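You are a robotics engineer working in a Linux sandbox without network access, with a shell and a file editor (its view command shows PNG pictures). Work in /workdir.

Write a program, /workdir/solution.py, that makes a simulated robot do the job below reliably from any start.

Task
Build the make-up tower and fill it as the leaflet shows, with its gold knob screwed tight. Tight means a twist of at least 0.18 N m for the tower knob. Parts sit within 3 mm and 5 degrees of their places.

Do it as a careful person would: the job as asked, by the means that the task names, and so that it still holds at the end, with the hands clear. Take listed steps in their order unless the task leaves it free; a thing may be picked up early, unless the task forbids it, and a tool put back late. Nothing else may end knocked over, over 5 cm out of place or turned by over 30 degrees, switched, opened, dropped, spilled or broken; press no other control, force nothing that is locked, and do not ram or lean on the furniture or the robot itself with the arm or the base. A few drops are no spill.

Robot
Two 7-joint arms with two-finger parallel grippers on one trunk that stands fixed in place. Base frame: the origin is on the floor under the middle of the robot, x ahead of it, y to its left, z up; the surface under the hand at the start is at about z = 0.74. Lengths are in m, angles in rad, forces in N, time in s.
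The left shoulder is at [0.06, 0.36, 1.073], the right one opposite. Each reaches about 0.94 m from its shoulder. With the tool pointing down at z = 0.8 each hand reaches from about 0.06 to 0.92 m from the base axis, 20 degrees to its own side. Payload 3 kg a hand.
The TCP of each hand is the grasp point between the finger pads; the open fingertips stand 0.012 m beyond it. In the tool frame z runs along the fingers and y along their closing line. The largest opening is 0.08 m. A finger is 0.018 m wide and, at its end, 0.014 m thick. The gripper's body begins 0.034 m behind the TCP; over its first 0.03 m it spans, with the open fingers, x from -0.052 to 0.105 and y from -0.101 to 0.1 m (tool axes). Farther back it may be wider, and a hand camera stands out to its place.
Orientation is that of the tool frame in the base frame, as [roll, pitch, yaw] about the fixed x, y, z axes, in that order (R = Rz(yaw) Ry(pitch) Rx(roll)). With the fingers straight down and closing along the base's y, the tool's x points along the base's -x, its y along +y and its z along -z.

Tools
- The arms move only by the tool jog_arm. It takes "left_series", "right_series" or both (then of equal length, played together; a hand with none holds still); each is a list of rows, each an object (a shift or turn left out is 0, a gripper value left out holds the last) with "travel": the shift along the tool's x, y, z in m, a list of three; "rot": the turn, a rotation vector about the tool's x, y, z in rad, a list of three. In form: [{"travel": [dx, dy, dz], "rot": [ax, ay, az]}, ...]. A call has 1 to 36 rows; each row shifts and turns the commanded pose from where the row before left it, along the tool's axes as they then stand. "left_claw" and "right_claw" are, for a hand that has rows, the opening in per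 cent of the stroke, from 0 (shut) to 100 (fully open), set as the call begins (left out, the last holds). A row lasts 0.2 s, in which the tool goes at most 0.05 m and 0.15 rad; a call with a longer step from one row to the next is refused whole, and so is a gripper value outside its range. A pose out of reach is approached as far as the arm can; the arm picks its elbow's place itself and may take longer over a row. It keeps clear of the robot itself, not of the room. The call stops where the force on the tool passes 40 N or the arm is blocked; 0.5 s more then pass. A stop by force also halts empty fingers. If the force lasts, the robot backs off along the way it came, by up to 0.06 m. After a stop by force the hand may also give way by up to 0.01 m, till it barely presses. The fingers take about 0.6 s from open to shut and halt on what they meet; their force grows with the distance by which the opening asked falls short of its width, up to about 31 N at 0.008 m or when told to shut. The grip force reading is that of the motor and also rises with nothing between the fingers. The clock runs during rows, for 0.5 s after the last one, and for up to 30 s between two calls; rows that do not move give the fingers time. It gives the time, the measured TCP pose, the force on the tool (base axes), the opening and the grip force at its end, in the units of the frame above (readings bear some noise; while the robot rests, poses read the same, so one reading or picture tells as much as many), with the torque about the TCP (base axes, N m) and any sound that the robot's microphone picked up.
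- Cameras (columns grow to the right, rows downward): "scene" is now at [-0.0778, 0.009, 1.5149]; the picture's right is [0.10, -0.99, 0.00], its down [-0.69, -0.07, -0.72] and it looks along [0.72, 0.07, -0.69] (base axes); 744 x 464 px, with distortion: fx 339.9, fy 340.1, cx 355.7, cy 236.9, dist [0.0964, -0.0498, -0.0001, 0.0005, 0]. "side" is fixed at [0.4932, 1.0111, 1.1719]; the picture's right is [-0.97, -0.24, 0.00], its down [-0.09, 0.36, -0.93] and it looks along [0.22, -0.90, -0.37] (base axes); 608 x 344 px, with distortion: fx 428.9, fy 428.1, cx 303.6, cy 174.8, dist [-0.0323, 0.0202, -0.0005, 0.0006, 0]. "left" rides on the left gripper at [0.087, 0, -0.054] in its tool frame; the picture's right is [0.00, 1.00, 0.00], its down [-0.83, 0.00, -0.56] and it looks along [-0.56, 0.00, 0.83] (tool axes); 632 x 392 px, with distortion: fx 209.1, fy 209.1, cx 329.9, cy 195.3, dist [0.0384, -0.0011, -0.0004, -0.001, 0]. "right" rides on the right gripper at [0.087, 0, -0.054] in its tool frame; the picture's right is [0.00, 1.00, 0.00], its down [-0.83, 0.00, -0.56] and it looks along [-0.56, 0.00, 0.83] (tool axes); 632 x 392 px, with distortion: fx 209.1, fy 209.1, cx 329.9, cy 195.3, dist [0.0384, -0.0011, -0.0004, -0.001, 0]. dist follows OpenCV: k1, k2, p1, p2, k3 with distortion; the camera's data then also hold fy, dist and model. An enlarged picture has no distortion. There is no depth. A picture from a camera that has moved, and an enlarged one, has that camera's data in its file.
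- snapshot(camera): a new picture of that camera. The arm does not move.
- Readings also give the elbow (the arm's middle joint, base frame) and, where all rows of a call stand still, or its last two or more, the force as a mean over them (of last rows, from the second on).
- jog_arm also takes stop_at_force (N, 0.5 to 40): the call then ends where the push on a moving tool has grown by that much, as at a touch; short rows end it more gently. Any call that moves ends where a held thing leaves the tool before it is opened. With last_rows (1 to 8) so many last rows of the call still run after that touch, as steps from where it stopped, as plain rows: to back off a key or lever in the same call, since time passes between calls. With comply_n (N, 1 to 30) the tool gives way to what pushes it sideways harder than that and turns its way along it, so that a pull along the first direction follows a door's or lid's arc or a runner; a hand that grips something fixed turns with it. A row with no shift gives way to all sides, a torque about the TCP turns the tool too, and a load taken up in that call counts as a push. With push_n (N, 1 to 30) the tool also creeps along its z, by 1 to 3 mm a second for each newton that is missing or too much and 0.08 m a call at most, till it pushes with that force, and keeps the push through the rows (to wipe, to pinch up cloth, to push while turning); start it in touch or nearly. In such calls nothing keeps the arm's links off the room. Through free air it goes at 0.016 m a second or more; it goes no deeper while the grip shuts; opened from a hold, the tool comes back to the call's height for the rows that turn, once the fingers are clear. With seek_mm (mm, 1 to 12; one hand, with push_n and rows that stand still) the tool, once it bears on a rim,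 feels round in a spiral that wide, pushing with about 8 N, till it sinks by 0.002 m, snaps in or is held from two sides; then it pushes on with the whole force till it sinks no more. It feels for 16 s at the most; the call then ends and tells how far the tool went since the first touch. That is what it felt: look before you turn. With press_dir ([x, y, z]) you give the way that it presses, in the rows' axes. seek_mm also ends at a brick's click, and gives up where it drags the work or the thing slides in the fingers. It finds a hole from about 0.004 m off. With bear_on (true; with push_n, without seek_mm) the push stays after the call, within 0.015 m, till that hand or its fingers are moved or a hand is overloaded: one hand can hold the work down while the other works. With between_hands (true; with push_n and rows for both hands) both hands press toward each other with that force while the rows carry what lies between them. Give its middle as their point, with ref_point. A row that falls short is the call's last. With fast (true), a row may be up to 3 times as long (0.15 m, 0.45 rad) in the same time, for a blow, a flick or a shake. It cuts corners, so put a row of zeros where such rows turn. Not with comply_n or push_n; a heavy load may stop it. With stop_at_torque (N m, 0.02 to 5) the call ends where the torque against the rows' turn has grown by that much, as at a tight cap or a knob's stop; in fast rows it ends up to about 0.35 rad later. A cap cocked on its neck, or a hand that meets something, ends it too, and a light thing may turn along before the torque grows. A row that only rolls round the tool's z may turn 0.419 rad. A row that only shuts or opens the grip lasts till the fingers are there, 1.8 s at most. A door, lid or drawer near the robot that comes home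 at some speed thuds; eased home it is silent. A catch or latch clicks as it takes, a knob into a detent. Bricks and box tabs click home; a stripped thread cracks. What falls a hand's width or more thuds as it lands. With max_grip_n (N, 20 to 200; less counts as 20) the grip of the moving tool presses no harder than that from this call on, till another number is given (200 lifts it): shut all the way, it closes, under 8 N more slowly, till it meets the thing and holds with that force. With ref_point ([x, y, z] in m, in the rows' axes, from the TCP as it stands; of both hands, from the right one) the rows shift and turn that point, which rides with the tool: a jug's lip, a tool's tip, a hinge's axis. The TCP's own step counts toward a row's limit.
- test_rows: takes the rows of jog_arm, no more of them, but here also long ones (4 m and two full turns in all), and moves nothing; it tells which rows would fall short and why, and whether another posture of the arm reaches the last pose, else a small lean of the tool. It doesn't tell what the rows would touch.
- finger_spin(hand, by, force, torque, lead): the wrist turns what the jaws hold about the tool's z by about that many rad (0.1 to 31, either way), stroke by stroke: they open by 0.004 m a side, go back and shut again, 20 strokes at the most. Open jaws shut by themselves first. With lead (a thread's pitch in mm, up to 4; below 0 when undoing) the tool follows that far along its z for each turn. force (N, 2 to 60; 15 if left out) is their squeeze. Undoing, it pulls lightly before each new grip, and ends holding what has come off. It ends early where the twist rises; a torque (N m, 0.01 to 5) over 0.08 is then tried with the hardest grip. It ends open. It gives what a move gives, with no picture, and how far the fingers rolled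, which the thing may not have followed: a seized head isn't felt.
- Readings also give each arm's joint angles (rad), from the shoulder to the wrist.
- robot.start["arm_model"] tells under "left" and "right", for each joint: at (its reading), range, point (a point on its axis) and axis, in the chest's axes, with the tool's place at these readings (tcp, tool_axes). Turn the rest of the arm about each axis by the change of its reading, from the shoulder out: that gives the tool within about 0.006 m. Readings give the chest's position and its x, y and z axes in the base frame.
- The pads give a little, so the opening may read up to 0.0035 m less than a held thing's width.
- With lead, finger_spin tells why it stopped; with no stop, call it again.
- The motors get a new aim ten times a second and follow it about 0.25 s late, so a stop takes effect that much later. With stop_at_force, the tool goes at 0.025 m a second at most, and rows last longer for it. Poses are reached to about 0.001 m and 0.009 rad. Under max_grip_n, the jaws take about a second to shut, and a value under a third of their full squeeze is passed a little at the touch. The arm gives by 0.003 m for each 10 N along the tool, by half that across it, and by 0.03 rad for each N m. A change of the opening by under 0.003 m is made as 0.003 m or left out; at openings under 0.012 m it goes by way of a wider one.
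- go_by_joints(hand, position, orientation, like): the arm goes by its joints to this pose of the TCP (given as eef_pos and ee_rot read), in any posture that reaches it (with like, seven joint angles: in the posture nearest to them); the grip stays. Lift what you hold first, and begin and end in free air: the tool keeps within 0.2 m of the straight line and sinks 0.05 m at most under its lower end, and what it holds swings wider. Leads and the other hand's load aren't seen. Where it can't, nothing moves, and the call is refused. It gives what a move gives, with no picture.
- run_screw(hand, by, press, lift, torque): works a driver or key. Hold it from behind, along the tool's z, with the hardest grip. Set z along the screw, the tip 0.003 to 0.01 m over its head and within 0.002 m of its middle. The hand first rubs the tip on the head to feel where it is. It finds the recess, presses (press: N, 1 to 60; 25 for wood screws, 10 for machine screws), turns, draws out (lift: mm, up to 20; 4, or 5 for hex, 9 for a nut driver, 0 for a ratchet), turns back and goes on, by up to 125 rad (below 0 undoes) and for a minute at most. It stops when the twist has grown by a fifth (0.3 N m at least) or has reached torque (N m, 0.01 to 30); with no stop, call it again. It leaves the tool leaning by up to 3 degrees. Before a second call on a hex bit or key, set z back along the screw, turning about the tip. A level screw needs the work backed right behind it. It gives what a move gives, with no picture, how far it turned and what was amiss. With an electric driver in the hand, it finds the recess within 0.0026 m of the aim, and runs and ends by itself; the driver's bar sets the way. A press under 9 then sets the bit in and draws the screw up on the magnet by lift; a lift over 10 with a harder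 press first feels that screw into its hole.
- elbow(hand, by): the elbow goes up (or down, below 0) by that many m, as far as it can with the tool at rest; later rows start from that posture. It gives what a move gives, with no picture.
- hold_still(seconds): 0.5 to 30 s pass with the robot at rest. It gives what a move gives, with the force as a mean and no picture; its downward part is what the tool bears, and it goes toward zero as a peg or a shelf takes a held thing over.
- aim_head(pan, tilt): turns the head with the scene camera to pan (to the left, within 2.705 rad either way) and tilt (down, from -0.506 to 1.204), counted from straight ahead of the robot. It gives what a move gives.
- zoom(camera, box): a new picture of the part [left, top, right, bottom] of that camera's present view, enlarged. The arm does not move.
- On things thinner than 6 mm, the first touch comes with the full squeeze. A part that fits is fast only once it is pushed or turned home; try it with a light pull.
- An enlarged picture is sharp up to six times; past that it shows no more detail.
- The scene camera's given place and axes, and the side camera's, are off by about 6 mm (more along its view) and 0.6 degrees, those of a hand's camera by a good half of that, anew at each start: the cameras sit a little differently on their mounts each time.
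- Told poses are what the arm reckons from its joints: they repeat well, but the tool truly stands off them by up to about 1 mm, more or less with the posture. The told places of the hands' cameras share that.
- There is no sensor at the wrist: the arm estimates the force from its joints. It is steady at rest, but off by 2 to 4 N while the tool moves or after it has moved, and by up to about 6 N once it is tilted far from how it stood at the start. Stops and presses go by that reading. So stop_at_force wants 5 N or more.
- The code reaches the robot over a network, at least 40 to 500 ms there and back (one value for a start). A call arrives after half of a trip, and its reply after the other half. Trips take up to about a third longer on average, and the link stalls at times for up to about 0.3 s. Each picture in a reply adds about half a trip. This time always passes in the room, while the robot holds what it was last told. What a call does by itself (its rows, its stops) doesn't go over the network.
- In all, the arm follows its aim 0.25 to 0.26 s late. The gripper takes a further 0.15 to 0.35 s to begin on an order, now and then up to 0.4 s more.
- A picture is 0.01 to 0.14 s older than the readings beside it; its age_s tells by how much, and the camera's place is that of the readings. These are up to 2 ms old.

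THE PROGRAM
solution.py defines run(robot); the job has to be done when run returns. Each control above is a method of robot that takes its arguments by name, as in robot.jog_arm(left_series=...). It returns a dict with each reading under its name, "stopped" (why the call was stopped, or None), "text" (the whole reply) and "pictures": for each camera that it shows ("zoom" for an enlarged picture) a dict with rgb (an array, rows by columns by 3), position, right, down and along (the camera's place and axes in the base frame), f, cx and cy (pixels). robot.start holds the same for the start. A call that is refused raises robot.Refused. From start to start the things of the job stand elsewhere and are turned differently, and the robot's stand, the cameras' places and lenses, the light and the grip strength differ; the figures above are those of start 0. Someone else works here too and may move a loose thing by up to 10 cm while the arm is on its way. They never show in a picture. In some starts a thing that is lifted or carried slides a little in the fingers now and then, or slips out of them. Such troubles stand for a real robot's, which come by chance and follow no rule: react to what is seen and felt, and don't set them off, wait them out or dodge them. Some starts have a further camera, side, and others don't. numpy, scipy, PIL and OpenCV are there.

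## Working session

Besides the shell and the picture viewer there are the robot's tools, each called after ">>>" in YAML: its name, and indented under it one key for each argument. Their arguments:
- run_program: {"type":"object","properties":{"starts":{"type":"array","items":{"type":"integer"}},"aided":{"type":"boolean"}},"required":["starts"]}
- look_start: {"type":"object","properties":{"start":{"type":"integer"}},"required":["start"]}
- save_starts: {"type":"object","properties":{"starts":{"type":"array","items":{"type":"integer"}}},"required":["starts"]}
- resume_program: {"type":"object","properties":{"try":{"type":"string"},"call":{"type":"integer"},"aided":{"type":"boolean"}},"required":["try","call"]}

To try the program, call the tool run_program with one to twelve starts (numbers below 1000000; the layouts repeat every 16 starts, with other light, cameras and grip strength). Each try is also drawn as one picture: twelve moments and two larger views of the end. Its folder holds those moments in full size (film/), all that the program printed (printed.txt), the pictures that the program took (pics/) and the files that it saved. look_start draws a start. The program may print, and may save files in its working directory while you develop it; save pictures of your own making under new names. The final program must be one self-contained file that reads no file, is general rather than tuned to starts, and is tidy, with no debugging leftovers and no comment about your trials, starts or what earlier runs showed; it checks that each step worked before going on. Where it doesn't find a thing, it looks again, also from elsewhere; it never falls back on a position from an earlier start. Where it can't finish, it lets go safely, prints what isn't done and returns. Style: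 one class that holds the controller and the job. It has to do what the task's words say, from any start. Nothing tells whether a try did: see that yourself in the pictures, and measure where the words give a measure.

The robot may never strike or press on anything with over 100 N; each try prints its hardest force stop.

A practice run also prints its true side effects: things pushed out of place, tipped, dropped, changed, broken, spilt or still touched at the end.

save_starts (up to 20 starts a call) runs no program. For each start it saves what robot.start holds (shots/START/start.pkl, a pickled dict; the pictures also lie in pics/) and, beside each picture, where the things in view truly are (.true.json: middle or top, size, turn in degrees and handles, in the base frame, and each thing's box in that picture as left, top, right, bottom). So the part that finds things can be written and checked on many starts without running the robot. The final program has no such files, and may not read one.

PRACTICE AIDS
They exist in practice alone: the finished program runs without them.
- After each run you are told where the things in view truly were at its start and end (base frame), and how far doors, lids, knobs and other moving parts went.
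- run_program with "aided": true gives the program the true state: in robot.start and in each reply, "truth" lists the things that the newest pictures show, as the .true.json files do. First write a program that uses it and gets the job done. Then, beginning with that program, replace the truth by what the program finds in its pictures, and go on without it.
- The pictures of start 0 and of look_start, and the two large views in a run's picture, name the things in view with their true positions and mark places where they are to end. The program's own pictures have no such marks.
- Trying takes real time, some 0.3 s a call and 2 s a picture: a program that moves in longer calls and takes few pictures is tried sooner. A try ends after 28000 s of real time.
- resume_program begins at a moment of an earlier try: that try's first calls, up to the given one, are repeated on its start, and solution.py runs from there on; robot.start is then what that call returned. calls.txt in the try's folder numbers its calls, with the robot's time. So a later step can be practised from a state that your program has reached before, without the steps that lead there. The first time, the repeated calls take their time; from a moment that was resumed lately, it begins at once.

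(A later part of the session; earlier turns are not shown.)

```bash
cd /workdir && grep -h "PICK" runs/031_start27/log.txt | cut -c1-150; grep -n "def calibrate" -A32 src/d_job.py | grep -n "fit_mount\|hand.mount\|0.45"
```

```text
[44 66 real 128] PICK bottle right [622. -68. 740.] -> [ 668. -202.  740.] h 38.50 None leans 0.00 0.00 tools 0.00 0.00 cost 0.00 tilt 0.00 yaws 1.31 
[67 132 real 184] PICK base right [803.  -1. 740.] -> [662.  22. 740.] h 21.80 y leans 0.00 0.00 tools 0.40 0.40 cost 3.43 tilt 0.40 yaws 0.35 1.57
[88 167 real 226] PICK column right [ 899. -207.  740.] -> [663.  22. 752.] h 49 None leans 0.00 0.00 tools 0.40 0.40 cost 4.85 tilt 0.40 yaws 0.34 1.
[151 381 real 780] PICK bottle right [ 757. -255.  741.] -> [ 688. -298.  740.] h 38.50 None leans 0.00 0.00 tools 0.00 0.00 cost 0.00 tilt 0.00 yaws 
[172 422 real 825] PICK lipstick right [ 727. -186.  740.] -> [ 722. -182.  740.] h 47.50 None leans 0.00 0.00 tools 0.00 0.00 cost 0.00 tilt 0.00 yaw
[194 454 real 864] PICK lipstick right [ 723. -182.  740.] -> [ 708. -142.  740.] h 47.50 None leans 0.00 0.00 tools 0.00 0.00 cost 0.04 tilt 0.00 yaw
[215 487 real 901] PICK lipstick right [ 708. -142.  740.] -> [ 708. -142.  740.] h 47.50 None leans 0.00 0.00 tools 0.00 0.00 cost 0.00 tilt 0.00 yaw
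[236 518 real 935] PICK lipstick right [ 707. -143.  740.] -> [ 722. -238.  740.] h 47.50 None leans 0.00 0.00 tools 0.00 0.00 cost 0.03 tilt 0.00 yaw
[258 552 real 975] PICK lipstick right [ 722. -238.  740.] -> [ 722. -238.  740.] h 47.50 None leans 0.00 0.00 tools 0.00 0.00 cost 0.00 tilt 0.00 yaw
[289 594 real 1038] PICK lipstick right [ 722. -237.  741.] -> [ 682. -348.  740.] h 47.50 None leans 0.00 0.00 tools 0.00 0.00 cost 0.03 tilt 0.00 ya
[311 649 real 1081] PICK column right [ 897. -176.  756.] -> [ 827. -176.  756.] h DRAG None leans 1.57 1.57 tools 0.90 0.90 cost 87.93 tilt 2.37 yaws
[336 697 real 1126] PICK column right [ 834. -170.  756.] -> [ 796. -231.  776.] h 15 None leans 1.57 1.87 tools 0.40 0.10 cost 28.98 tilt 1.97 yaws 1
[369 762 real 1189] PICK column right [ 798. -231.  755.] -> [ 778. -177.  740.] h 35 None leans 1.56 0.00 tools 0.50 1.06 cost 8.85 tilt 1.06 yaws -0
[405 837 real 1261] PICK column right [ 777. -175.  740.] -> [663.  22. 752.] h 49 None leans 0.00 0.00 tools 0.00 0.00 cost 0.02 tilt 0.00 yaws 1.23 
16:284-                views, rough = self.circle_round(hand, apply(pose, shape.hull)), hand.mount
17:285-                fit = best_supported(fit_mount(hand, rough, hand.pads, views, shape, start) for start in turned_starts(shape, pose))
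18:286-                hand.mount = fit.mount
19:287-                DEV.say('calibrated', hand.name, fit.support, fit.pose[:3, 3], (inverse(hand.told_mount) @ hand.mount)[:3, 3])  #DEV
20:288-                if fit.support < 0.45:
```

```bash
cd /workdir && ls && wc -l src/* && cat build.py && ls runs | tail -20
```

```text
bak
build.py
dev
mont.py
pics
runs
shots
solution.py
src
start0
   318 src/a_shapes.py
   544 src/b_vision.py
   431 src/c_room.py
   909 src/d_job.py
  2202 total
import sys,re
parts=[open(f'/workdir/src/{f}.py').read() for f in ('a_shapes','b_vision','c_room','d_job')]
s=''.join(parts)
if 'final' in sys.argv: s=''.join(l for l in s.splitlines(True) if not l.rstrip().endswith('#DEV'))
else:
    s+=open('/workdir/dev/devlog.py').read()
    for a in sys.argv[1:]: s+=(open(a).read() if a.endswith('.py') else a)+'\n'
compile(s,'solution.py','exec'); open('/workdir/solution.py','w').write(s); print(len(s.splitlines()),'lines')
028_start58
029_start4
030_start59
030_start60
030_start61
030_start62
030_start63
030_start64
030_start65
030_start66
030_start67
030_start68
030_start69
030_start70
031_start11
031_start20
031_start22
031_start27
031_start4
031_start6
```

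```bash
cd /workdir && sed -n 1,420p src/d_job.py
```

```text
# ------------------------------------------------------------------ the job

ROWS_PER_CALL = 36
FULL_OPENING = 80.0
ARM_PLAY = np.array([0.4, 0.4, 0.5, 0.005, 0.005, 0.005])
PAD_BOX = (180, 220, 480, 380)
OVERVIEW_BOXES = [(0, 62, 350, 278), (282, 62, 632, 278)]
SEARCH_AREA = ((500, 1030), (-720, 780))

# Poses of the left hand as x, y, z and yaw; the right hand's are their mirror images.
PARKED = (440, 380, 1150, 0)
LOOKOUTS = [(580, 300, 1120, 0), (730, 200, 1080, -QUARTER), (720, 160, 1080, -3.0), (680, 450, 1080, 0)]
# The sides from which a camera is shown a thing: yaw, tilt, greatest distance from the shoulder,
# height over the thing's foot, and how far the hand stands back if the thing is tall.
SIDES = [(0, 0.3, 700, 180, 130), (0, 0, 760, 150, 0), (-QUARTER, 0, 770, 150, 130), (-3.1, -0.35, 800, 160, 130)]

KNOB_PITCH = 1.25
KNOB_TORQUE = 0.3
MOST_SETBACKS_IN_A_ROW = 10
MOST_TAKES_IN_A_ROW = 25


def station_of(hand, station):
    x, y, z, yaw = station
    return pose_of((x, hand.side * y, z), tool_axes(hand.side * yaw))


class Setback(Exception):
    """A step did not work out; the job goes on from a new look at the table."""


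class TowerBuilder:
    """Holds the robot, what is known of the table, and the steps of the job."""

    def __init__(self, robot):
        self.robot = robot
        self.hands = [Record(name=name, side=side, part=None, hold=None, grip=None, offset=np.zeros(3), calibrated=False)
                      for name, side in (('left', 1), ('right', -1))]
        self.note(robot.start)
        for hand in self.hands:
            hand.aim = hand.tool
            hand.lens = lens = robot.start['pictures'][hand.name]
            axes = Rotation.from_matrix(np.array([lens['right'], lens['down'], lens['along']]).T).as_matrix()
            hand.mount = hand.told_mount = inverse(hand.tool) @ pose_of(1000 * np.array(lens['position']), axes)
            hand.easy_joints = list(robot.start[hand.name + '_joint angles'])
            hand.shoulder = 1000 * np.add(robot.start['chest position'], robot.start['arm_model'][hand.name]['point'][0])
        self.loose, self.tower = [], []
        self.table, self.free_cells, self.foreign = None, None, np.zeros((0, 6))
        self.tried_takes, self.suspect, self.hindrance = [], None, None
        self.lost_at, self.searched = {}, {kind: [] for kind in HOLDS}
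        self.least_room, self.tiers_are_square, self.tower_has_moved = USUAL_ROOM, False, False

    # -------------------------------------------------------------- moving

    def note(self, reply):
        self.reply, self.at_rest = reply, False
        for hand in self.hands:
            axes = Rotation.from_euler('xyz', reply[hand.name + '_ee_rot']).as_matrix()
            hand.tool = pose_of(1000 * np.array(reply[hand.name + '_eef_pos']) - hand.offset, axes)
            hand.gap, hand.elbow = 1000 * reply[hand.name + '_finger_gap'], 1000 * np.array(reply[hand.name + '_elbow'])

    def jog(self, hand, poses, opening=None, **options):
        """Takes the tool through the poses, a row for each. Tells whether nothing stopped it."""
        if opening is not None:
            options[hand.name + '_claw'] = 100 * opening / FULL_OPENING
        for first in range(0, len(poses), ROWS_PER_CALL):
            batch = poses[first:first + ROWS_PER_CALL]
            steps = [inverse(before) @ after for before, after in zip([hand.aim, *batch], batch)]
            rows = [{'travel': (step[:3, 3] / 1000).tolist(), 'rot': vector_of(step[:3, :3]).tolist()} for step in steps]
            self.note(self.robot.jog_arm(**{hand.name + '_series': rows}, **options))
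            DEV.jog(self, hand, batch[-1], len(rows), options)  #DEV
            self.hindrance = self.reply['stopped'] or ('out of reach' if 'out of reach' in self.reply['text'] else None)
            hand.aim = hand.tool if self.hindrance else batch[-1]
            self.check_hold()
            if self.hindrance:
                return False
        return True

    def check_hold(self):
        for hand in self.hands:
            if hand.part and (hand.gap < hand.hold.width - 4.5 or hand.gap < 1.5 or 'left the tool' in (self.reply['stopped'] or '')):
                part, hand.part = hand.part, None
                self.lost_at[part.kind], self.searched[part.kind] = hand.tool[:3, 3], []
                raise Setback(f'the {part.kind} has slipped out of the fingers')

    def move(self, hand, waypoints, row_shift=ROW_SHIFT, **options):
        """Goes straight from waypoint to waypoint, slowing down at each."""
        poses = [hand.aim]
        for waypoint in waypoints:
            poses += paced(hand, [poses[-1], waypoint], row_shift)
        return self.jog(hand, poses[1:], **options)

    def set_opening(self, hand, opening, **options):
        self.jog(hand, [hand.aim], opening, **options)

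    def rest(self):
        """Lets the arms come to rest, and allows for where they stand off their aims by more than their play."""
        if not self.at_rest:
            self.note(self.robot.hold_still(seconds=0.5))
            self.at_rest = True
            self.check_hold()
            for hand in self.hands:
                error = inverse(hand.aim) @ hand.tool
                error = np.r_[error[:3, 3], vector_of(error[:3, :3])]
                hand.aim = twisted(hand.aim, error - np.clip(error, -ARM_PLAY, ARM_PLAY))

    def travel(self, hand, goal, opening=None):
        """Goes to the goal or as near above it as is safe. A shoulder that has swung round, where its
        joints would run into their stops, is first turned back."""
        joints = self.reply[hand.name + '_joint angles']
        if max(abs(joints[0]), abs(joints[2])) > 1.7:
            self.cross(hand, station_of(hand, LOOKOUTS[0]))
            self.note(self.robot.go_by_joints(hand=hand.name, position=list(self.reply[hand.name + '_eef_pos']),
                                              orientation=list(self.reply[hand.name + '_ee_rot']), like=hand.easy_joints))
            DEV.say('NOTE unwound', hand.name, np.array(joints), np.array(self.reply[hand.name + '_joint angles']), self.reply['stopped'])  #DEV
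            hand.aim = hand.tool
            self.check_hold()
        self.cross(hand, goal, opening)

    def cross(self, hand, goal, opening=None):
        """Goes up and across, over all that is in the way. If it is stopped, it goes back the way it came."""
        points = [hand_points(gap, 12) for gap in {hand.gap, opening or hand.gap}]
        if hand.part:
            points += [apply(hand.grip, hand.part.model.hull), apply(hand.grip, hand.part.model.skin[:, :3])]
        still_out = [kind for kind in HOLDS if sum(part.kind == kind for part in self.tower) < COUNTS[kind]]
        floor = TABLE_Z + 12 + max((MODELS[kind].height for kind in still_out), default=0)
        way = way_over(hand, goal, np.vstack(points), self.walls(), floor)
        pace = CARRYING_SHIFT if hand.part else ROW_SHIFT
        rising = paced(hand, [hand.aim, way[0]], min(pace, 30)) if distance(hand.aim, way[0]) > 1 else []
        if not self.jog(hand, rising + paced(hand, way, pace), opening):
            hindrance, passed = self.hindrance, np.argmin([rows_needed(hand, hand.aim, pose) for pose in way])
            if passed:
                self.jog(hand, paced(hand, [hand.aim, *way[passed - 1::-1]], pace))
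            self.raise_elbow(hand)
            raise Setback(f'the {hand.name} hand was stopped on its way: {hindrance}')
        if distance(hand.tool, way[-1]) > 15 or angle_between(hand.tool, way[-1]) > 0.1:
            raise Setback(f'the {hand.name} hand fell short')
        self.raise_elbow(hand)

    def raise_elbow(self, hand):
        """Brings back up an elbow that has drifted sideways, where it could meet a wall."""
        x, y, _ = wrist_of(hand, hand.tool)[0] - hand.shoulder
        if abs((hand.elbow - hand.shoulder)[:2] @ [-y, x]) > 60 * np.hypot(x, y):
            DEV.elbow(self, hand, 'before')  #DEV
            self.note(self.robot.elbow(hand=hand.name, by=0.2))
            DEV.elbow(self, hand, 'after')  #DEV

    def lower(self, hand, goal):
        """Goes over the goal and then down to it, feeling for anything in the way."""
        above = shifted(goal, UP * max(0, hand.aim[2, 3] - goal[2, 3]))
        if not self.move(hand, [above, goal], 12, stop_at_force=9):
            raise Setback(f'the {hand.name} hand was stopped on its way down: {self.hindrance}')

    def go_to_station(self, hand, station):
        goal = station_of(hand, station)
        if distance(hand.tool, goal) > 20:
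            self.travel(hand, goal, None if hand.part else FULL_OPENING)

    def make_way_for(self, hand):
        for other in self.hands:
            if other is not hand:
                self.go_to_station(other, PARKED)

    # -------------------------------------------------------------- looking

    def zoom(self, hand, box):
        picture = self.robot.zoom(camera=hand.name, box=[float(side) for side in box])['pictures']['zoom']
        return make_view(picture, hand)

    def look(self, hand, points):
        """An enlarged picture of these points."""
        self.rest()
        seen = apply(inverse(hand.tool @ hand.mount), points)
        rays = np.clip(seen[:, :2] / np.maximum(seen[:, 2:], 5), -1.6, 1.6)
        lens = hand.lens
        pixels = rays * (1 + lens['dist'][0] * (rays ** 2).sum(1, keepdims=True)) * lens['f'] + [lens['cx'], lens['cy']]
        size = np.array(lens['rgb'].shape[1::-1])
        low, high = np.clip([pixels.min(0) - 8, pixels.max(0) + 8], 0, size)
        half = np.maximum(high - low, size / 6) / 2
        middle = np.clip((low + high) / 2, half, size - half)
        return self.zoom(hand, [*(middle - half), *(middle + half)])

    def look_at(self, hand, thing):
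        return self.look(hand, apply(thing.pose, thing.model.hull))

    def overview(self, lookout):
        """Views of the table from the empty hands; they take turns at the lookouts that lie close together."""
        views = []
        for hand in [hand for hand in self.hands if not hand.part]:
            for other in sorted(self.hands, key=lambda other: other.side * other.tool[1, 3]):
                self.go_to_station(other, lookout if other is hand or lookout is LOOKOUTS[0] and not other.part else PARKED)
            self.rest()
            views += [self.zoom(hand, box) for box in OVERVIEW_BOXES]
        return views

    def things(self, but=None):
        return [thing for thing in self.tower + self.loose if thing is not but]

    def in_sight(self, but=None):
        """All things that can hide others, with those in the hands."""
        held = [make_thing(hand.part.kind, hand.tool @ hand.grip) for hand in self.hands if hand.part not in (None, but)]
        return self.things(but) + held

    def walls(self, but=None):
        return np.vstack([uprights(self.things(but)), self.foreign])

    def part(self, kind):
        """The tower's part of this kind."""
        return next(part for part in self.tower if part.kind == kind)

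    def move_thing(self, thing, pose):
        """Gives a thing a new pose, along with all that it carries in the tower."""
        motion, moved = pose @ inverse(thing.pose), [thing]
        for part in self.tower:
            if part.parent in moved:
                moved.append(part)
        for part in moved:
            part.pose = motion @ part.pose

    def refit(self, thing, views, freedom, reaches=(6, 3, 2, 1.2, 0.7, 0.5), turns=(0,)):
        """Fits a thing anew, beginning at each of these turns about its axis."""
        freedom = np.array(freedom) * [1, 1, 1, 1, 1, shows_turn(thing)]
        starts = [thing.pose @ pose_of(rotation=about_z(turn)) for turn in turns]
        fit = best_supported(fit_edges(thing.model, start, views, self.in_sight(thing), freedom, reaches) for start in starts)
        DEV.fit(self, 'refit', thing, views, fit)  #DEV
        if fit.support < 0.3 or fit.count < 15:
            raise Setback(f'the {thing.kind} is not where it was')
        self.move_thing(thing, fit.pose)

    def follow_tower(self, guide, goal, view, freedom, reaches=(6, 3, 2, 1.2, 0.7, 0.5)):
        """Fits the tower anew by its guide, unless the held part hides that. Gives where the goal then is."""
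        place = inverse(guide.pose) @ goal
        if len(edge_samples(view, guide.model, guide.pose, self.in_sight(guide))[0]) > 60:
            self.refit(guide, [view], freedom, reaches)
        return guide.pose @ place

    def check_surroundings(self, hand, spot):
        """Makes sure that nothing has been moved near the spot."""
        view = self.look(hand, spot + lattice((-170, 0, 170), (-170, 0, 170), [0]))
        for thing in self.loose:
            if thing.kind != 'rack' and np.linalg.norm((thing.pose[:3, 3] - spot)[:2]) < 240:
                score = colour_match(thing, [view], self.in_sight(thing))
                DEV.around(thing, score)  #DEV
                if score < -0.4 and fit_edges(thing.model, thing.pose, [view], self.in_sight(thing), STANDING_STILL, (2, 1.2)).support < 0.55:
                    raise Setback(f'a {thing.kind} has been moved')

    def circle_round(self, hand, points, tall=False):
        """Views of these points from several sides."""
        self.make_way_for(hand)
        x, y, _ = points.mean(0) - hand.shoulder
        bearing, views = np.arctan2(y, x), []
        for yaw, tilt, farthest, height, back in SIDES:
            spot = [x, y] - polar(back * tall, bearing + hand.side * yaw)
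            spot = hand.shoulder[:2] + spot * min(1, farthest / np.linalg.norm(spot))
            self.travel(hand, pose_of((*spot, max(points[:, 2].min(), TABLE_Z) + height), tool_axes(bearing + hand.side * yaw, tilt)))
            views.append(self.look(hand, points))
        return views

    def distances_from_shoulders(self, spots):
        return np.array([np.linalg.norm((spots - hand.shoulder)[:, :2], axis=1) for hand in self.hands])

    def hand_near(self, spot):
        return min(self.hands, key=lambda hand: np.linalg.norm(spot - hand.shoulder))

    # -------------------------------------------------------------- finding the parts

    def calibrate(self):
        """Finds how the hands' cameras sit on their mounts, from their own pads and from the base."""
        views = self.overview(LOOKOUTS[0])
        for hand in self.hands:
            if not hand.calibrated:
                hand.pads = [self.zoom(hand, PAD_BOX)]
                rough_mount(hand, hand.pads)
                hand.table_colour = table_colour([view for view in views if view.hand is hand])
        shape = MODELS['base']
        places = likely_places(shape, stances_of(shape), SEARCH_AREA, views, self.masks(views), 1)
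        if not places:
            raise Setback('the base is not to be seen')
        pose = fit_any_turn(shape, places[0], views, []).pose
        for hand in self.hands:
            if not hand.calibrated:
                views, rough = self.circle_round(hand, apply(pose, shape.hull)), hand.mount
                fit = best_supported(fit_mount(hand, rough, hand.pads, views, shape, start) for start in turned_starts(shape, pose))
                hand.mount = fit.mount
                DEV.say('calibrated', hand.name, fit.support, fit.pose[:3, 3], (inverse(hand.told_mount) @ hand.mount)[:3, 3])  #DEV
                if fit.support < 0.45:
                    raise Setback(f'the {hand.name} camera does not see the base where it was')
                known = any(other.calibrated for other in self.hands) and distance(pose, fit.pose) < 3
                pose = pose_of((*(pose if known else fit.pose)[:2, 3], TABLE_Z), fit.pose[:3, :3])
                hand.calibrated, hand.offset = True, (fit.pose - pose)[:3, 3]
                hand.aim = shifted(hand.aim, -hand.offset)
                self.note(self.reply)

    def look_round(self):
        """Finds the tower and the standing parts anew, from as many lookouts as it takes. Gives the views."""
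        views = []
        for lookout in LOOKOUTS:
            views += self.overview(lookout)
            remembered, self.loose = self.loose, []
            if self.tower:
                self.find_tower(views)
            self.find_standing(views, remembered)
            DEV.survey(self, views)  #DEV
            if not any(self.missing(kind) for kind in HOLDS):
                break
        return views

    def glance_round(self):
        """Looks for what has been moved while one hand is full. What the other cannot see counts as still there."""
        known, views = self.loose, self.look_round()
        for thing in known:
            if self.missing(thing.kind) and self.has_room(thing.model, thing.pose) and colour_match(thing, views, self.in_sight()) > -0.3:
                self.loose.append(thing)

    def survey(self):
        """Finds all the parts and maps the table. What may be the suspect, the part that
        has last slipped or not been taken, gets a close look."""
        suspect, self.suspect = self.suspect, None
        trusted = [thing for thing in self.loose if thing is not suspect]
        self.loose = [thing for thing in self.loose if thing is not suspect or not has_fallen(thing)]
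        views = self.look_round()
        if self.table is None:
            self.map_out(views)
        doubtful = [thing for thing in self.loose if suspect and thing.kind == suspect.kind
                    and all(distance(thing.pose, other.pose) > 7 for other in trusted if other.kind == thing.kind)]
        self.loose = [thing for thing in self.loose if thing not in doubtful]
        for thing in doubtful:
            self.examine(thing)
        for kind in HOLDS:
            if self.missing(kind):
                self.find_fallen(kind, views)
        self.map_out(views)

    def map_out(self, views):
        self.table, foreign = map_table(views, self.things())
        self.free_cells = self.table & ~foreign
        self.foreign = foreign_uprights(foreign | beyond_table_ends(self.table))
        DEV.map(self, self.table, foreign)  #DEV

    def missing(self, kind):
        """How many parts of a kind are not accounted for."""
        return COUNTS[kind] - sum(thing.kind == kind for thing in self.in_sight())

    def find_tower(self, views):
        """Follows the tower if it has been moved."""
        base = self.tower[0]
        shape = assembly([(part.model, inverse(base.pose) @ part.pose) for part in self.tower], QUARTER)
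        known, fit = (fit_edges(shape, base.pose, views, [], ON_TABLE, reaches) for reaches in ((1.2,), (3, 2, 1.2, 0.7)))
        if fit.support < 0.5:
            masks = [explained(view, []) for view in views]
            places = likely_places(shape, [pose_of(UP * TABLE_Z, base.pose[:3, :3])], SEARCH_AREA, views, masks, 1)
            fit = best_supported(fit_any_turn(shape, pose, views, []) for pose in [base.pose, *places])
        DEV.lines.append(f'tower {known.support:.2f} {fit.support:.2f} {distance(fit.pose, base.pose):.1f}')  #DEV
        if fit.support > known.support + 0.1 and (distance(fit.pose, base.pose) > 4 or angle_between(fit.pose, base.pose) > 0.05):
            self.move_thing(base, on_table(fit.pose))
            self.tower_has_moved = True

    def find_standing(self, views, remembered):
        """Finds the parts that stand on the table or in the rack, or still lie where they have fallen."""
        for kind in COUNTS:
            shape = self.rack_as_left(remembered) if kind == 'rack' else MODELS[kind]
            known = [thing for thing in remembered if thing.kind == kind]
            self.loose += [thing for thing in known if has_fallen(thing) and colour_match(thing, views, self.in_sight()) > 0.3]
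            if kind == 'divider':
                self.adopt_racked(views)
            if self.missing(kind):
                places = likely_places(shape, stances_of(shape), SEARCH_AREA, views, self.masks(views), self.missing(kind) + 3)
                self.adopt(kind, shape, places + [settled(thing.pose) for thing in known if not has_fallen(thing)], views)

    def find_fallen(self, kind, views):
        """Examines the spots, on the table or on other things, where the views show a kind's paints:
        first those near where such a part was lost, last those that have been examined in vain."""
        shape, walls = MODELS[kind], uprights(self.things())
        cells = MAP_CELLS[self.table.ravel() & (self.distances_from_shoulders(MAP_CELLS).min(0) < 920)]
        tops = np.full(len(cells), TABLE_Z)
        for wall in walls:
            tops = np.maximum(tops, wall[5] * (sideways_gaps(cells, wall[None])[:, 0] < 25))
        points = np.vstack([cells[tops + shape.height / 2 + 12 > TABLE_Z + z] + UP * z for z in np.arange(3, 250, 7.0)])
        odds = 1 / (1 + np.sum((points - self.lost_at.get(kind, points))[:, :2] ** 2, axis=1) / 250 ** 2)
        for spot in self.searched[kind]:
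            odds[np.linalg.norm(points - spot, axis=1) < 35] *= 0.4
        for spot in likely_spots(shape, points, odds, views, self.masks(views), self.missing(kind) + 3):
            if self.missing(kind) and not self.examine(make_thing(kind, pose_of(spot - shape.centre))):
                self.searched[kind].append(spot)

    def examine(self, thing):
        """Looks closely, from several sides, for a part that may lie in any way near its pose.
        Tells whether it is there, and then counts it as loose."""
        shape, spot, foreign = thing.model, centre_of(thing), self.foreign
        reach = np.hypot(shape.radius, shape.height / 2) + 20
        self.foreign = np.vstack([foreign, [*spot[:2], *spot[:2], reach, spot[2] + shape.height]])
        views = self.circle_round(self.hand_near(spot), spot + lattice(*[(-reach, reach)] * 3) * [1, 1, 0.5])
        self.foreign = foreign
        self.adopt_racked(views, spot)
        if not self.missing(thing.kind):
            return True
        fit = fit_any_attitude(shape, thing.pose, views, self.in_sight())
        DEV.fallen(self, thing, views, fit)  #DEV
        there = is_convincing(fit) and fit.colour > 0.2
        if there:
            thing.pose = settled(fit.pose)
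            self.loose.append(thing)
        return there

    def examine_anew(self, thing):
        """Finds how a part has come to lie after the fingers have left it."""
        self.loose.remove(thing)
        if not self.examine(thing):
            raise Setback(f'the {thing.kind} is not where it was put')

    @staticmethod
    def rack_as_left(things):
        """The model of the rack with the dividers that it held among these things."""
        racks, dividers = ([thing.pose for thing in things if thing.kind == kind] for kind in ('rack', 'divider'))
        return loaded_rack([place for place in RACK_PLACES
                            if not racks or any(distance(racks[0] @ pose_of(place), pose) < 10 for pose in dividers)])

    def masks(self, views, more=()):
```

```bash
cd /workdir && sed -n 420,909p src/d_job.py
```

```text
    def masks(self, views, more=()):
        """The pixels that tell nothing about a further part."""
        return [explained(view, [*self.in_sight(), *more]) for view in views]

    def adopt(self, kind, shape, poses, views):
        """Takes those of the poses at which the views bear a missing part out, the best first."""
        fits = [fit_any_turn(shape, pose, views, self.in_sight()) for pose in poses if self.has_room(shape, pose)]
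        while fits and self.missing(kind):
            masks = self.masks(views)
            for fit in fits:
                fit.colour = colour_score(shape, fit.pose, views, masks)
            DEV.adopt(kind, fits, list(filter(is_convincing, fits)), self.missing(kind) == 1)  #DEV
            fits = sorted(filter(is_convincing, fits), key=lambda fit: fit.colour + fit.support)
            if fits:
                self.loose.append(make_thing(kind, fits.pop().pose))
            fits = [fit for fit in fits if self.has_room(shape, fit.pose)]

    def slots(self):
        """An upright divider for each of the rack's slots."""
        return [make_thing('divider', rack.pose @ pose_of(place)) for rack in self.loose if rack.kind == 'rack' for place in RACK_PLACES]

    def adopt_racked(self, views, spot=None):
        """Finds anew the dividers that stand in the rack's slots, or in those near a spot."""
        slots, shape, found = self.slots(), MODELS['divider'], []
        rest = [thing for thing in self.in_sight() if not any(stands_in(thing, slot.pose) for slot in slots)]
        for slot in slots:
            if spot is None or np.linalg.norm(centre_of(slot) - spot) < 80:
                self.loose = [thing for thing in self.loose if not stands_in(thing, slot.pose)]
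                others = rest + [other for other in slots if other is not slot]
                masks = [explained(view, others) for view in views]
                fits = [fit_edges(shape, slot.pose @ stance, views, others, IN_SLOT, (2, 1.2, 0.7), slot.pose) for stance in SLOT_STANCES]
                for fit in fits:
                    fit.colour = colour_score(shape, fit.pose, views, masks)
                DEV.lines.append('|'.join(f'{100 * fit.colour:.0f}/{100 * fit.support:.0f}' for fit in fits))  #DEV
                fits = [fit for fit in fits if fit.colour > -0.1 and fit.support > 0.68]
                found += sorted(fits, key=lambda fit: fit.support)[-1:]
        found.sort(key=lambda fit: -fit.support - fit.colour)
        self.loose += [make_thing('divider', fit.pose) for fit in found[:self.missing('divider')]]

    def has_room(self, shape, pose):
        core = apply(pose, shape.centre + 0.6 * (shape.hull - shape.centre))
        return clearance(np.vstack([core, apply(pose, shape.centre)]), uprights(self.things())) > 0

    # -------------------------------------------------------------- choosing grips and places

    def plan(self, thing, goals, fetching=False, ignored=()):
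        """The hand, the grip and the poses in which a thing is best taken and put at one of the goals."""
        walls = np.vstack([uprights([other for other in self.things(thing) if other not in ignored]), self.foreign])
        options = fallen_options(thing, goals) if has_fallen(thing) else standing_options(thing, goals, fetching)
        if has_fallen(thing):
            # The fingertips may come right down onto what it lies on.
            walls[walls[:, 5] < centre_of(thing)[2] + 2, 5] -= 4.5
        best = Record(cost=np.inf)
        for option, hand in product(options, self.hands):
            if option.cost >= best.cost or not option.puts:
                continue
            points = option.hold.points
            takes = [self.trouble(hand, pose @ option.grip, points, walls) for pose in option.takes]
            if option.cost + min(takes) >= best.cost:
                continue
            puts = [self.trouble(hand, pose @ option.grip, points, walls) + righting_trouble(hand, thing.model, pose, points, walls)
                    for pose in option.puts]
            cost = option.cost + min(takes) + min(puts)
            if cost < best.cost:
                best = Record(cost=cost, thing=thing, hand=hand, hold=option.hold, grip=option.grip,
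                              take=option.takes[np.argmin(takes)], put=option.puts[np.argmin(puts)])
        return best

    def trouble(self, hand, tool, points, walls):
        """What a pose costs a hand; more for each time that one like it has been tried in vain."""
        tries = sum(other is hand and distance(tool, tried) < 20 and angle_between(tool, tried) < 0.3 for other, tried in self.tried_takes)
        return awkwardness(hand, tool, points, walls, self.least_room) + 3 * tries

    def in_the_way_of(self, thing, goals):
        """The loose parts that keep the hands from taking a thing to one of the goals."""
        movable = [other for other in self.loose if other is not thing and other.kind not in ('rack', 'divider')]
        movable.sort(key=lambda other: min(distance(other.pose, pose) for pose in [thing.pose, *goals]))
        for count in range(1, 5):
            plan = self.plan(thing, goals, ignored=movable[:count])
            if plan.cost < np.inf:
                points = [arm_points(plan.hand, pose @ plan.grip, plan.hold.points) for pose in (plan.take, plan.put)]
                return [other for other in movable[:count] if clearance(np.vstack(points), uprights([other])) < self.least_room]
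        return []

    def table_room(self):
        """For each cell of the map, how far it is from the table's edge and from foreign things."""
        cells = np.pad(self.free_cells, 1).astype(np.uint8)
        return cv2.distanceTransform(cells, cv2.DIST_L2, 5)[1:-1, 1:-1].ravel() * MAP_STEP

    def free_spots(self, thing, keep_clear=()):
        """Poses on the table, the nearest first, where a thing can stand well apart from all else."""
        margin = 120 if has_fallen(thing) and thing.model.radius < 40 else 70
        spots = MAP_CELLS[self.table_room() > thing.model.radius + margin - 25]
        gaps = sideways_gaps(spots, np.vstack([self.walls(thing), *keep_clear])).min(1) - thing.model.radius
        spots, gaps = spots[gaps > 25], gaps[gaps > 25]
        farness = self.distances_from_shoulders(spots).min(0)
        costs = np.linalg.norm(spots - thing.pose[:3, 3], axis=1) + 5 * np.maximum(0, margin - gaps) + 5 * np.maximum(0, farness - 740)
        return [pose_of(spots[i]) for i in best_apart(spots, -costs, 40, 4)]

    def choose_work_place(self, base):
        """Where both hands reach all of the tower and the least has to be put aside. Gives that too."""
        spots = MAP_CELLS[self.table_room() > base.model.radius + 10]
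        others = self.things(base)
        gaps = np.array([sideways_gaps(spots, uprights([thing])).min(1) for thing in others]) - base.model.radius
        farness = self.distances_from_shoulders(spots).max(0)
        trouble = np.array([{'rack': 1000, 'large tier': 3}.get(thing.kind, 1) for thing in others])
        costs = np.maximum(0, farness - 715) / 22 + trouble @ (gaps < 22) + 0.004 * np.maximum(0, 60 - gaps).sum(0)
        best = costs.argmin()
        return pose_of(spots[best]), [thing for thing, gap in zip(others, gaps[:, best]) if gap < 22]

    # -------------------------------------------------------------- taking and placing

    def side_views(self, hand, thing, tool):
        """A view from beside this tool pose, if from there the thing shows only its edge."""
        if not shows_edge_only(thing, hand.hold):
            return []
        sides = [tool @ pose_of((0, aside, 0)) for aside in (-70, 70)]
        self.travel(hand, max(sides, key=lambda side: spare_reach(hand, side)), hand.hold.opening)
        return [self.look_at(hand, thing)]

    def close_on(self, plan):
        """Brings the fingers round a thing as planned, allowing for where it is seen to be, and shuts them."""
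        hand, thing, grip = plan.hand, plan.thing, plan.grip
        DEV.plan(self, plan)  #DEV
        if len(self.tried_takes) >= MOST_TAKES_IN_A_ROW:
            raise Setback('all these takes have brought no further part into the tower')
        thing.pose, hand.hold, opening, self.suspect = plan.take, plan.hold, plan.hold.opening, thing
        self.tried_takes.append((hand, thing.pose @ grip))
        self.make_way_for(hand)
        views = self.side_views(hand, thing, thing.pose @ grip)
        self.travel(hand, thing.pose @ grip, opening)
        self.check_surroundings(hand, thing.pose[:3, 3])
        self.refit(thing, [*views, self.look_at(hand, thing)], STANDING)
        self.lower(hand, shifted(thing.pose @ grip, UP * 2 * has_fallen(thing)))
        self.refit(thing, [*views, self.look_at(hand, thing)], STANDING_STILL, (3, 2, 1.2, 0.7, 0.5))
        if has_fallen(thing):
            self.move(hand, [shifted(thing.pose @ grip, -UP * 1.5)], 2, stop_at_force=8)
        elif distance(hand.tool, thing.pose @ grip) > 1:
            self.move(hand, [thing.pose @ grip], 5)
        self.set_opening(hand, 0, max_grip_n=plan.hold.squeeze)

    def drag(self, plan):
        """Drags a fallen part along the table."""
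        hand, thing = plan.hand, plan.thing
        self.close_on(plan)
        pinched = inverse(hand.tool) @ thing.pose
        self.move(hand, [shifted(hand.aim, (plan.put - plan.take)[:3, 3] + UP * 2)], CARRYING_SHIFT, stop_at_force=12)
        thing.pose = hand.tool @ pinched
        self.set_opening(hand, FULL_OPENING)
        self.travel(hand, hand.aim)
        self.examine_anew(thing)

    def pick(self, plan):
        """Takes a thing as planned and notes how it sits in the fingers."""
        hand, thing = plan.hand, plan.thing
        self.close_on(plan)
        if not -3.8 < hand.gap - plan.hold.width < 1.5:
            raise Setback(f'the fingers did not close on the {thing.kind}')
        self.loose.remove(thing)
        hand.part, hand.grip, hand.taken_at = thing, centred(plan.hold, inverse(hand.tool) @ thing.pose), hand.tool

    def follow_grip(self, hand, view):
        """Allows for any slide of the held part in the fingers, and tells whether the view bears its pose out.
        They flatten a pot a little. A divider that is held by its faces shows only its edge, which tells too little."""
        part, others = hand.part, self.things()
        part.pose = hand.tool @ hand.grip
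        pose = hand.tool @ np.diag([1, 0.96 if part.kind == 'pot' else 1, 1, 1]) @ hand.grip
        frame = pose_of(hand.tool[:3, 3], about_z(heading(hand.tool)))
        freedom = np.array(HELD) * [1, 1, 1, 1, 1, part.model.period > 0]
        fit = fit_edges(part.model, pose, [view], others, freedom, (1.2, 0.7, 0.5), frame)
        DEV.fit(self, 'grip', Record(**{**vars(part), 'pose': pose}), [view], fit, frame)  #DEV
        if shows_edge_only(part, hand.hold) or fit.count < 15 or fit.support > 0.85:
            return True
        starts = [(0, (10, 5, 2, 1.2, 0.7, 0.5, 0.5)), *[(slide, (1.2, 0.7, 0.5)) for slide in np.arange(-4.5, 14, 1.5)]]
        slid = best_supported(fit_edges(part.model, shifted(pose, -UP * slide), [view], others, freedom, reaches, frame)
                              for slide, reaches in starts)
        DEV.fit(self, 'slid', Record(**{**vars(part), 'pose': pose}), [view], slid, frame)  #DEV
        if slid.support > max(0.4, fit.support + 0.12):
            hand.grip = inverse(hand.tool) @ slid.pose @ inverse(pose) @ part.pose
            DEV.say('  SLID', part.kind)  #DEV
        return slid.support > 0.4

    def bring(self, hand, goal, hover, guide=None):
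        """Brings the held part to hover over its place, which moves with the guide. Gives the place."""
        self.travel(hand, goal @ inverse(hand.grip))
        self.check_surroundings(hand, goal[:3, 3])
        if guide:
            goal = self.follow_tower(guide, goal, self.look_at(hand, guide), STANDING_HIGH)
        self.follow_grip(hand, self.look(hand, apply(hand.tool @ hand.grip, hand.part.model.hull)))
        self.lower(hand, shifted(goal, UP * hover) @ inverse(hand.grip))
        return self.aim(hand, goal, hover, guide)

    def aim(self, hand, goal, hover, guide):
        """Looks at the held part and its place together and lines them up. Gives the place."""
        points = apply(hand.tool @ hand.grip, hand.part.model.hull)
        if guide:
            edges = apply(guide.pose, guide.model.edges[:, :3])
            points = np.vstack([points, edges[np.linalg.norm((edges - goal[:3, 3])[:, :2], axis=1) < hand.part.model.radius + 45]])
        view = self.look(hand, points)
        if not self.follow_grip(hand, view) and guide:
            raise Setback(f'the {hand.part.kind} does not sit in the fingers as it should')
        if guide:
            goal = self.follow_tower(guide, goal, view, STANDING_STILL, (2, 1.2, 0.7, 0.5))
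        self.move(hand, [shifted(goal, UP * hover) @ inverse(hand.grip)], 5)
        return goal

    def press(self, hand, goal, beyond=5.0, force=10):
        """Lowers the held part till it bears. Gives how far it then stands above its place."""
        self.move(hand, [shifted(goal, -UP * beyond) @ inverse(hand.grip)], 2, stop_at_force=force)
        proud = (hand.tool @ hand.grip)[2, 3] - goal[2, 3]
        DEV.press(self, hand, goal)  #DEV
        if hand.tool[2, 3] > hand.aim[2, 3] + 1:
            self.move(hand, [shifted(hand.aim, UP * (hand.tool - hand.aim)[2, 3])])
        return proud

    def release(self, hand):
        """Lets go of the held part, which counts as loose until it is seen in its place."""
        part = hand.part
        part.pose = hand.tool @ hand.grip
        hand.part = None
        self.set_opening(hand, hand.hold.opening)
        self.loose.append(part)
        return part

    def put_on_table(self, hand, goal):
        self.bring(hand, goal, 14 if shows_edge_only(hand.part, hand.hold) else 5)
        self.press(hand, goal, 15)
        part = self.release(hand)
        self.travel(hand, hand.aim)
        if has_fallen(part) or hand.hold in FALLEN_HOLDS[part.kind]:
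            self.examine_anew(part)
        else:
            part.pose = on_table(part.pose)
            self.refit(part, [self.look_at(hand, part)], STANDING)

    def put_in_tower(self, hand, goal, step):
        """Pushes the held part home, lets go of it and checks how it sits."""
        guide = self.part(step.parent)
        if step.kind != 'knob' or distance(hand.part.pose, goal) > step.proud:
            goal = self.push_home(hand, self.bring(hand, goal, step.hover, guide), step, guide)
        if step.kind == 'knob':
            self.screw_tight(hand)
        part = self.release(hand)
        self.travel(hand, hand.aim)
        part.pose = goal
        self.refit(part, [self.look_at(hand, part), *self.side_views(hand, part, hand.aim)], SEATED, (2, 1.2, 0.7, 0.5))
        if not sits_at(part, goal):
            raise Setback(f'the {step.kind} does not sit in its place')
        if 'tier' not in step.kind:
            part.pose = goal
        self.join(part, guide)

    def push_home(self, hand, goal, step, guide):
        """Tries a few times to push the held part into its place. One that keeps stopping
        part of the way in is home as well, but has slid in the fingers."""
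        for tries_left in (2, 1, 0):
            if self.press(hand, goal, step.beyond) < (step.proud if tries_left else max(step.proud, step.depth - 3)):
                return goal
            self.move(hand, [shifted(goal, UP * step.hover) @ inverse(hand.grip)], 10)
            goal = self.aim(hand, goal, step.hover, guide)
        raise Setback(f'the {step.kind} does not go into its place')

    def join(self, part, parent):
        """Counts a loose part as a part of the tower."""
        self.loose.remove(part)
        self.tower.append(part)
        part.parent, self.tried_takes, self.suspect, self.least_room = parent, [], None, USUAL_ROOM

    def screw_tight(self, hand):
        """Screws the held knob down until it takes the torque."""
        for _ in range(5):
            self.note(self.robot.finger_spin(hand=hand.name, by=25, force=25, torque=KNOB_TORQUE, lead=KNOB_PITCH))
            hand.aim = hand.tool
            DEV.say('spin', hand.tool[:3, 3], hand.gap, self.reply['text'][self.reply['text'].find('fingers rolled'):].replace(chr(10),' | '))  #DEV
            if self.reply['stopped']:
                break
        if 'torque' not in (self.reply['stopped'] or ''):
            self.release(hand)
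            raise Setback('the knob does not come tight')

    def measure_tower(self):
        """Fits the base and the tiers anew, from several sides. Gives the views."""
        points = np.vstack([apply(part.pose, part.model.hull) for part in self.tower])
        views = self.circle_round(self.hand_near(points.mean(0)), points, tall=True)
        for part in self.tower:
            if part.kind in ('base', 'large tier', 'small tier'):
                self.refit(part, views, TWISTED, (2, 2, 1.2, 0.7, 0.5), np.linspace(-0.14, 0.14, 9))
        DEV.say('NOTE twists', np.degrees(self.twists()), 'base', self.part('base').pose[:3, 3], np.degrees(heading(self.part('base').pose)))  #DEV
        self.tower_has_moved = False
        return views

    def twists(self):
        """How far each tier is turned against the base."""
        return np.array([wrap(heading(part.pose) - heading(self.tower[0].pose), QUARTER) for part in self.tower if 'tier' in part.kind])

    def square_tiers(self):
        """Tightening the knob turns the tiers within the play of their pegs; this turns them back by the top post."""
        tier = self.part('small tier')
        for _ in range(3):
            self.measure_tower()
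            if np.abs(self.twists()).max() < 0.035:
                break
            plan = self.plan(tier, [tier.pose])
            if plan.cost == np.inf:
                break
            hand = plan.hand
            self.make_way_for(hand)
            self.travel(hand, plan.take @ plan.grip, plan.hold.opening)
            self.lower(hand, plan.take @ plan.grip)
            self.set_opening(hand, 0, max_grip_n=plan.hold.squeeze)
            turn_back = plan.take @ pose_of(rotation=about_z(-self.twists().mean())) @ inverse(plan.take)
            self.jog(hand, between(hand, hand.aim, turn_back @ hand.aim, [0.25, 0.5, 0.75, 1]))
            self.set_opening(hand, plan.hold.opening)
            self.move_thing(self.part('large tier'), turn_back @ self.part('large tier').pose)
        self.tiers_are_square = True

    # -------------------------------------------------------------- the leaflet's steps

    def put_aside(self, thing, keep_clear=()):
        """Stands a thing on a free spot within easy reach. Tells whether there was a way to."""
        plan = self.plan(thing, self.free_spots(thing, keep_clear), fetching=True)
        if plan.cost < np.inf:
            self.carry_to_table(plan)
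        return plan.cost < np.inf

    def carry_to_table(self, plan):
        if plan.hold is PINCH:
            self.drag(plan)
        else:
            self.pick(plan)
            self.put_on_table(plan.hand, plan.put)
        self.suspect = None

    def put_down(self, hand):
        """Sets the held part down on a free spot, from where it is taken anew."""
        part, grip, walls = hand.part, inverse(hand.grip), self.walls()
        part.pose = hand.tool @ hand.grip
        ways = [Record(goal=goal, cost=cost + awkwardness(hand, goal @ grip, hand.hold.points, walls))
                for cost, goals in settings_down(part, hand.hold, grip, self.free_spots(part)) for goal in goals]
        if any(way.cost < np.inf for way in ways):
            self.make_way_for(hand)
            self.put_on_table(hand, min(ways, key=lambda way: way.cost).goal)
            self.suspect = None
        else:
            self.put_back(hand)

    def put_back(self, hand):
        """Lowers the held part where it was taken, till it bears on something, and lets go of it."""
        self.make_way_for(hand)
        self.travel(hand, hand.taken_at)
        self.lower(hand, shifted(hand.taken_at, UP * 20))
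        self.press(hand, hand.taken_at @ hand.grip)
        self.suspect = self.release(hand)
        self.travel(hand, hand.aim)

    def clear_way(self, things, goals):
        """Puts aside something that keeps one of the things from the goals, or that thing itself. Tells whether it could."""
        for thing in things:
            keep_clear = [np.array([[*pose[:2, 3], *pose[:2, 3], 130, TABLE_Z] for pose in (thing.pose, *goals)])]
            if any(self.put_aside(other, keep_clear) for other in [*self.in_the_way_of(thing, goals), thing]):
                return True
            if any(self.put_aside(other, keep_clear) for other in self.in_the_way_of(thing, self.free_spots(thing))):
                return True
        return False

    def prepare(self, things, goals, fetching=False):
        """A plan that takes one of the things to one of the goals. First moves what makes that
        impossible; where nothing can be moved, the hands make do with less room."""
        for _ in range(6):
            plan = min((self.plan(thing, goals, fetching) for thing in things), key=lambda plan: plan.cost)
            if plan.cost < np.inf:
                return plan
            if not self.clear_way(things, goals):
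                if self.least_room == TIGHT_ROOM:
                    break
                self.least_room = TIGHT_ROOM
        raise Setback(f'there is no way to take the {things[0].kind} to its place')

    def set_base(self):
        """Clears a work place and stands the base there."""
        base = self.loose_of('base')[0]
        place, in_the_way = self.choose_work_place(base)
        DEV.say('work place', place[:3, 3], [thing.kind for thing in in_the_way])  #DEV
        for thing in in_the_way:
            self.carry_to_table(self.prepare([thing], self.free_spots(thing, [uprights([make_thing('base', place)])]), fetching=True))
        self.carry_to_table(self.prepare([base], [place]))
        self.join(base, None)

    def loose_of(self, kind):
        things = [thing for thing in self.loose if thing.kind == kind]
        if not things:
            raise Setback(f'no {kind} is to be seen')
        return things

    def open_places(self, step):
        places = [self.part(step.parent).pose @ place for place in step.places]
        return [place for place in places if not any(part.kind == step.kind and distance(part.pose, place) < 20 for part in self.tower)]

    def add(self, step):
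        """Brings one more part of a step into the tower, or first stands up one that has fallen."""
        things, places = self.loose_of(step.kind), self.open_places(step)
        seated = [thing for thing, place in product(things, places) if step.kind != 'knob' and sits_at(thing, place)]
        standing = [thing for thing in things if not has_fallen(thing)]
        if seated:
            self.join(seated[0], self.part(step.parent))
        elif not standing:
            self.carry_to_table(self.prepare(things[:1], self.free_spots(things[0])))
        elif not any(self.put_aside(thing) for thing in things if has_fallen(thing)):
            on_tower = [thing for thing in standing if distance(thing.pose, self.tower[0].pose) < 200 and thing.pose[2, 3] > TABLE_Z + 10]
            plan = self.prepare(on_tower or standing, places)
            self.pick(plan)
            self.put_in_tower(plan.hand, plan.put, step)

    def inspect(self):
        """Checks that the finished tower shows all its parts, and takes those that it does not for loose again."""
        views = self.measure_tower()
        DEV.say('NOTE inspect', ' '.join(f'{part.kind[:3]}{100 * colour_match(part, views, self.things(part)):.0f}' for part in self.tower))  #DEV
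        for part in self.tower:
            if COUNTS[part.kind] > 1 and colour_match(part, views, self.things(part)) < -0.42:
                self.tower.remove(part)
                self.loose.append(part)
                raise Setback(f'a {part.kind} has left its place')

    def work(self):
        if not all(hand.calibrated for hand in self.hands):
            self.calibrate()
        for hand in self.hands:
            if hand.part:
                self.glance_round()
                self.put_down(hand)
        self.survey()
        if not self.tower:
            self.set_base()
        elif self.tower_has_moved:
            self.measure_tower()
        for step in STEPS:
            while self.open_places(step):
                self.add(step)
            if step.kind == 'knob' and not self.tiers_are_square:
                self.square_tiers()
        self.inspect()

    def draw_back(self):
        """Opens the empty hands and lifts them clear of what they were about."""
        for hand in self.hands:
            if hand.hold and not hand.part:
                self.set_opening(hand, max(hand.hold.opening, min(hand.gap + 6, FULL_OPENING)))
                self.move(hand, [shifted(hand.aim, UP * np.clip(1040 - hand.aim[2, 3], 0, 100))], 25)
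                hand.hold = None
        self.rest()

    def attempt(self, action):
        """Tells whether an action went through; prints what kept it from that."""
        try:
            action()
        except (Setback, self.robot.Refused) as setback:
            print(f'Setback: {setback}.')
            DEV.setback(self, setback)  #DEV
            return False
        return True

    def leave(self):
        """Sets down whatever is still held and parks the hands."""
        for hand, set_down in product(self.hands, (self.put_down, self.put_back)):
            if hand.part:
                self.attempt(lambda: set_down(hand))
        self.attempt(self.draw_back)
        for hand in self.hands:
            self.attempt(lambda: self.go_to_station(hand, PARKED))

    def report(self):
        lacking = {kind: COUNTS[kind] - sum(part.kind == kind for part in self.tower) for kind in HOLDS}
        faults = [f'{count} x {kind} not in place' for kind, count in lacking.items() if count]
        if not faults and np.abs(self.twists()).max() > np.radians(5):
            faults.append('the tiers are turned against the base')
        print('Not done: ' + ', '.join(faults) + '.' if faults else 'The tower is built and filled, and its knob is tight.')

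    def build(self):
        setbacks, most_parts = 0, 0
        while setbacks < MOST_SETBACKS_IN_A_ROW and not self.attempt(self.work):
            self.attempt(self.draw_back)
            setbacks = 1 if len(self.tower) > most_parts else setbacks + 1
            most_parts = max(most_parts, len(self.tower))
        self.leave()
        self.report()


def run(robot):
    DEV.begin(robot)  #DEV
    TowerBuilder(robot).build()
```

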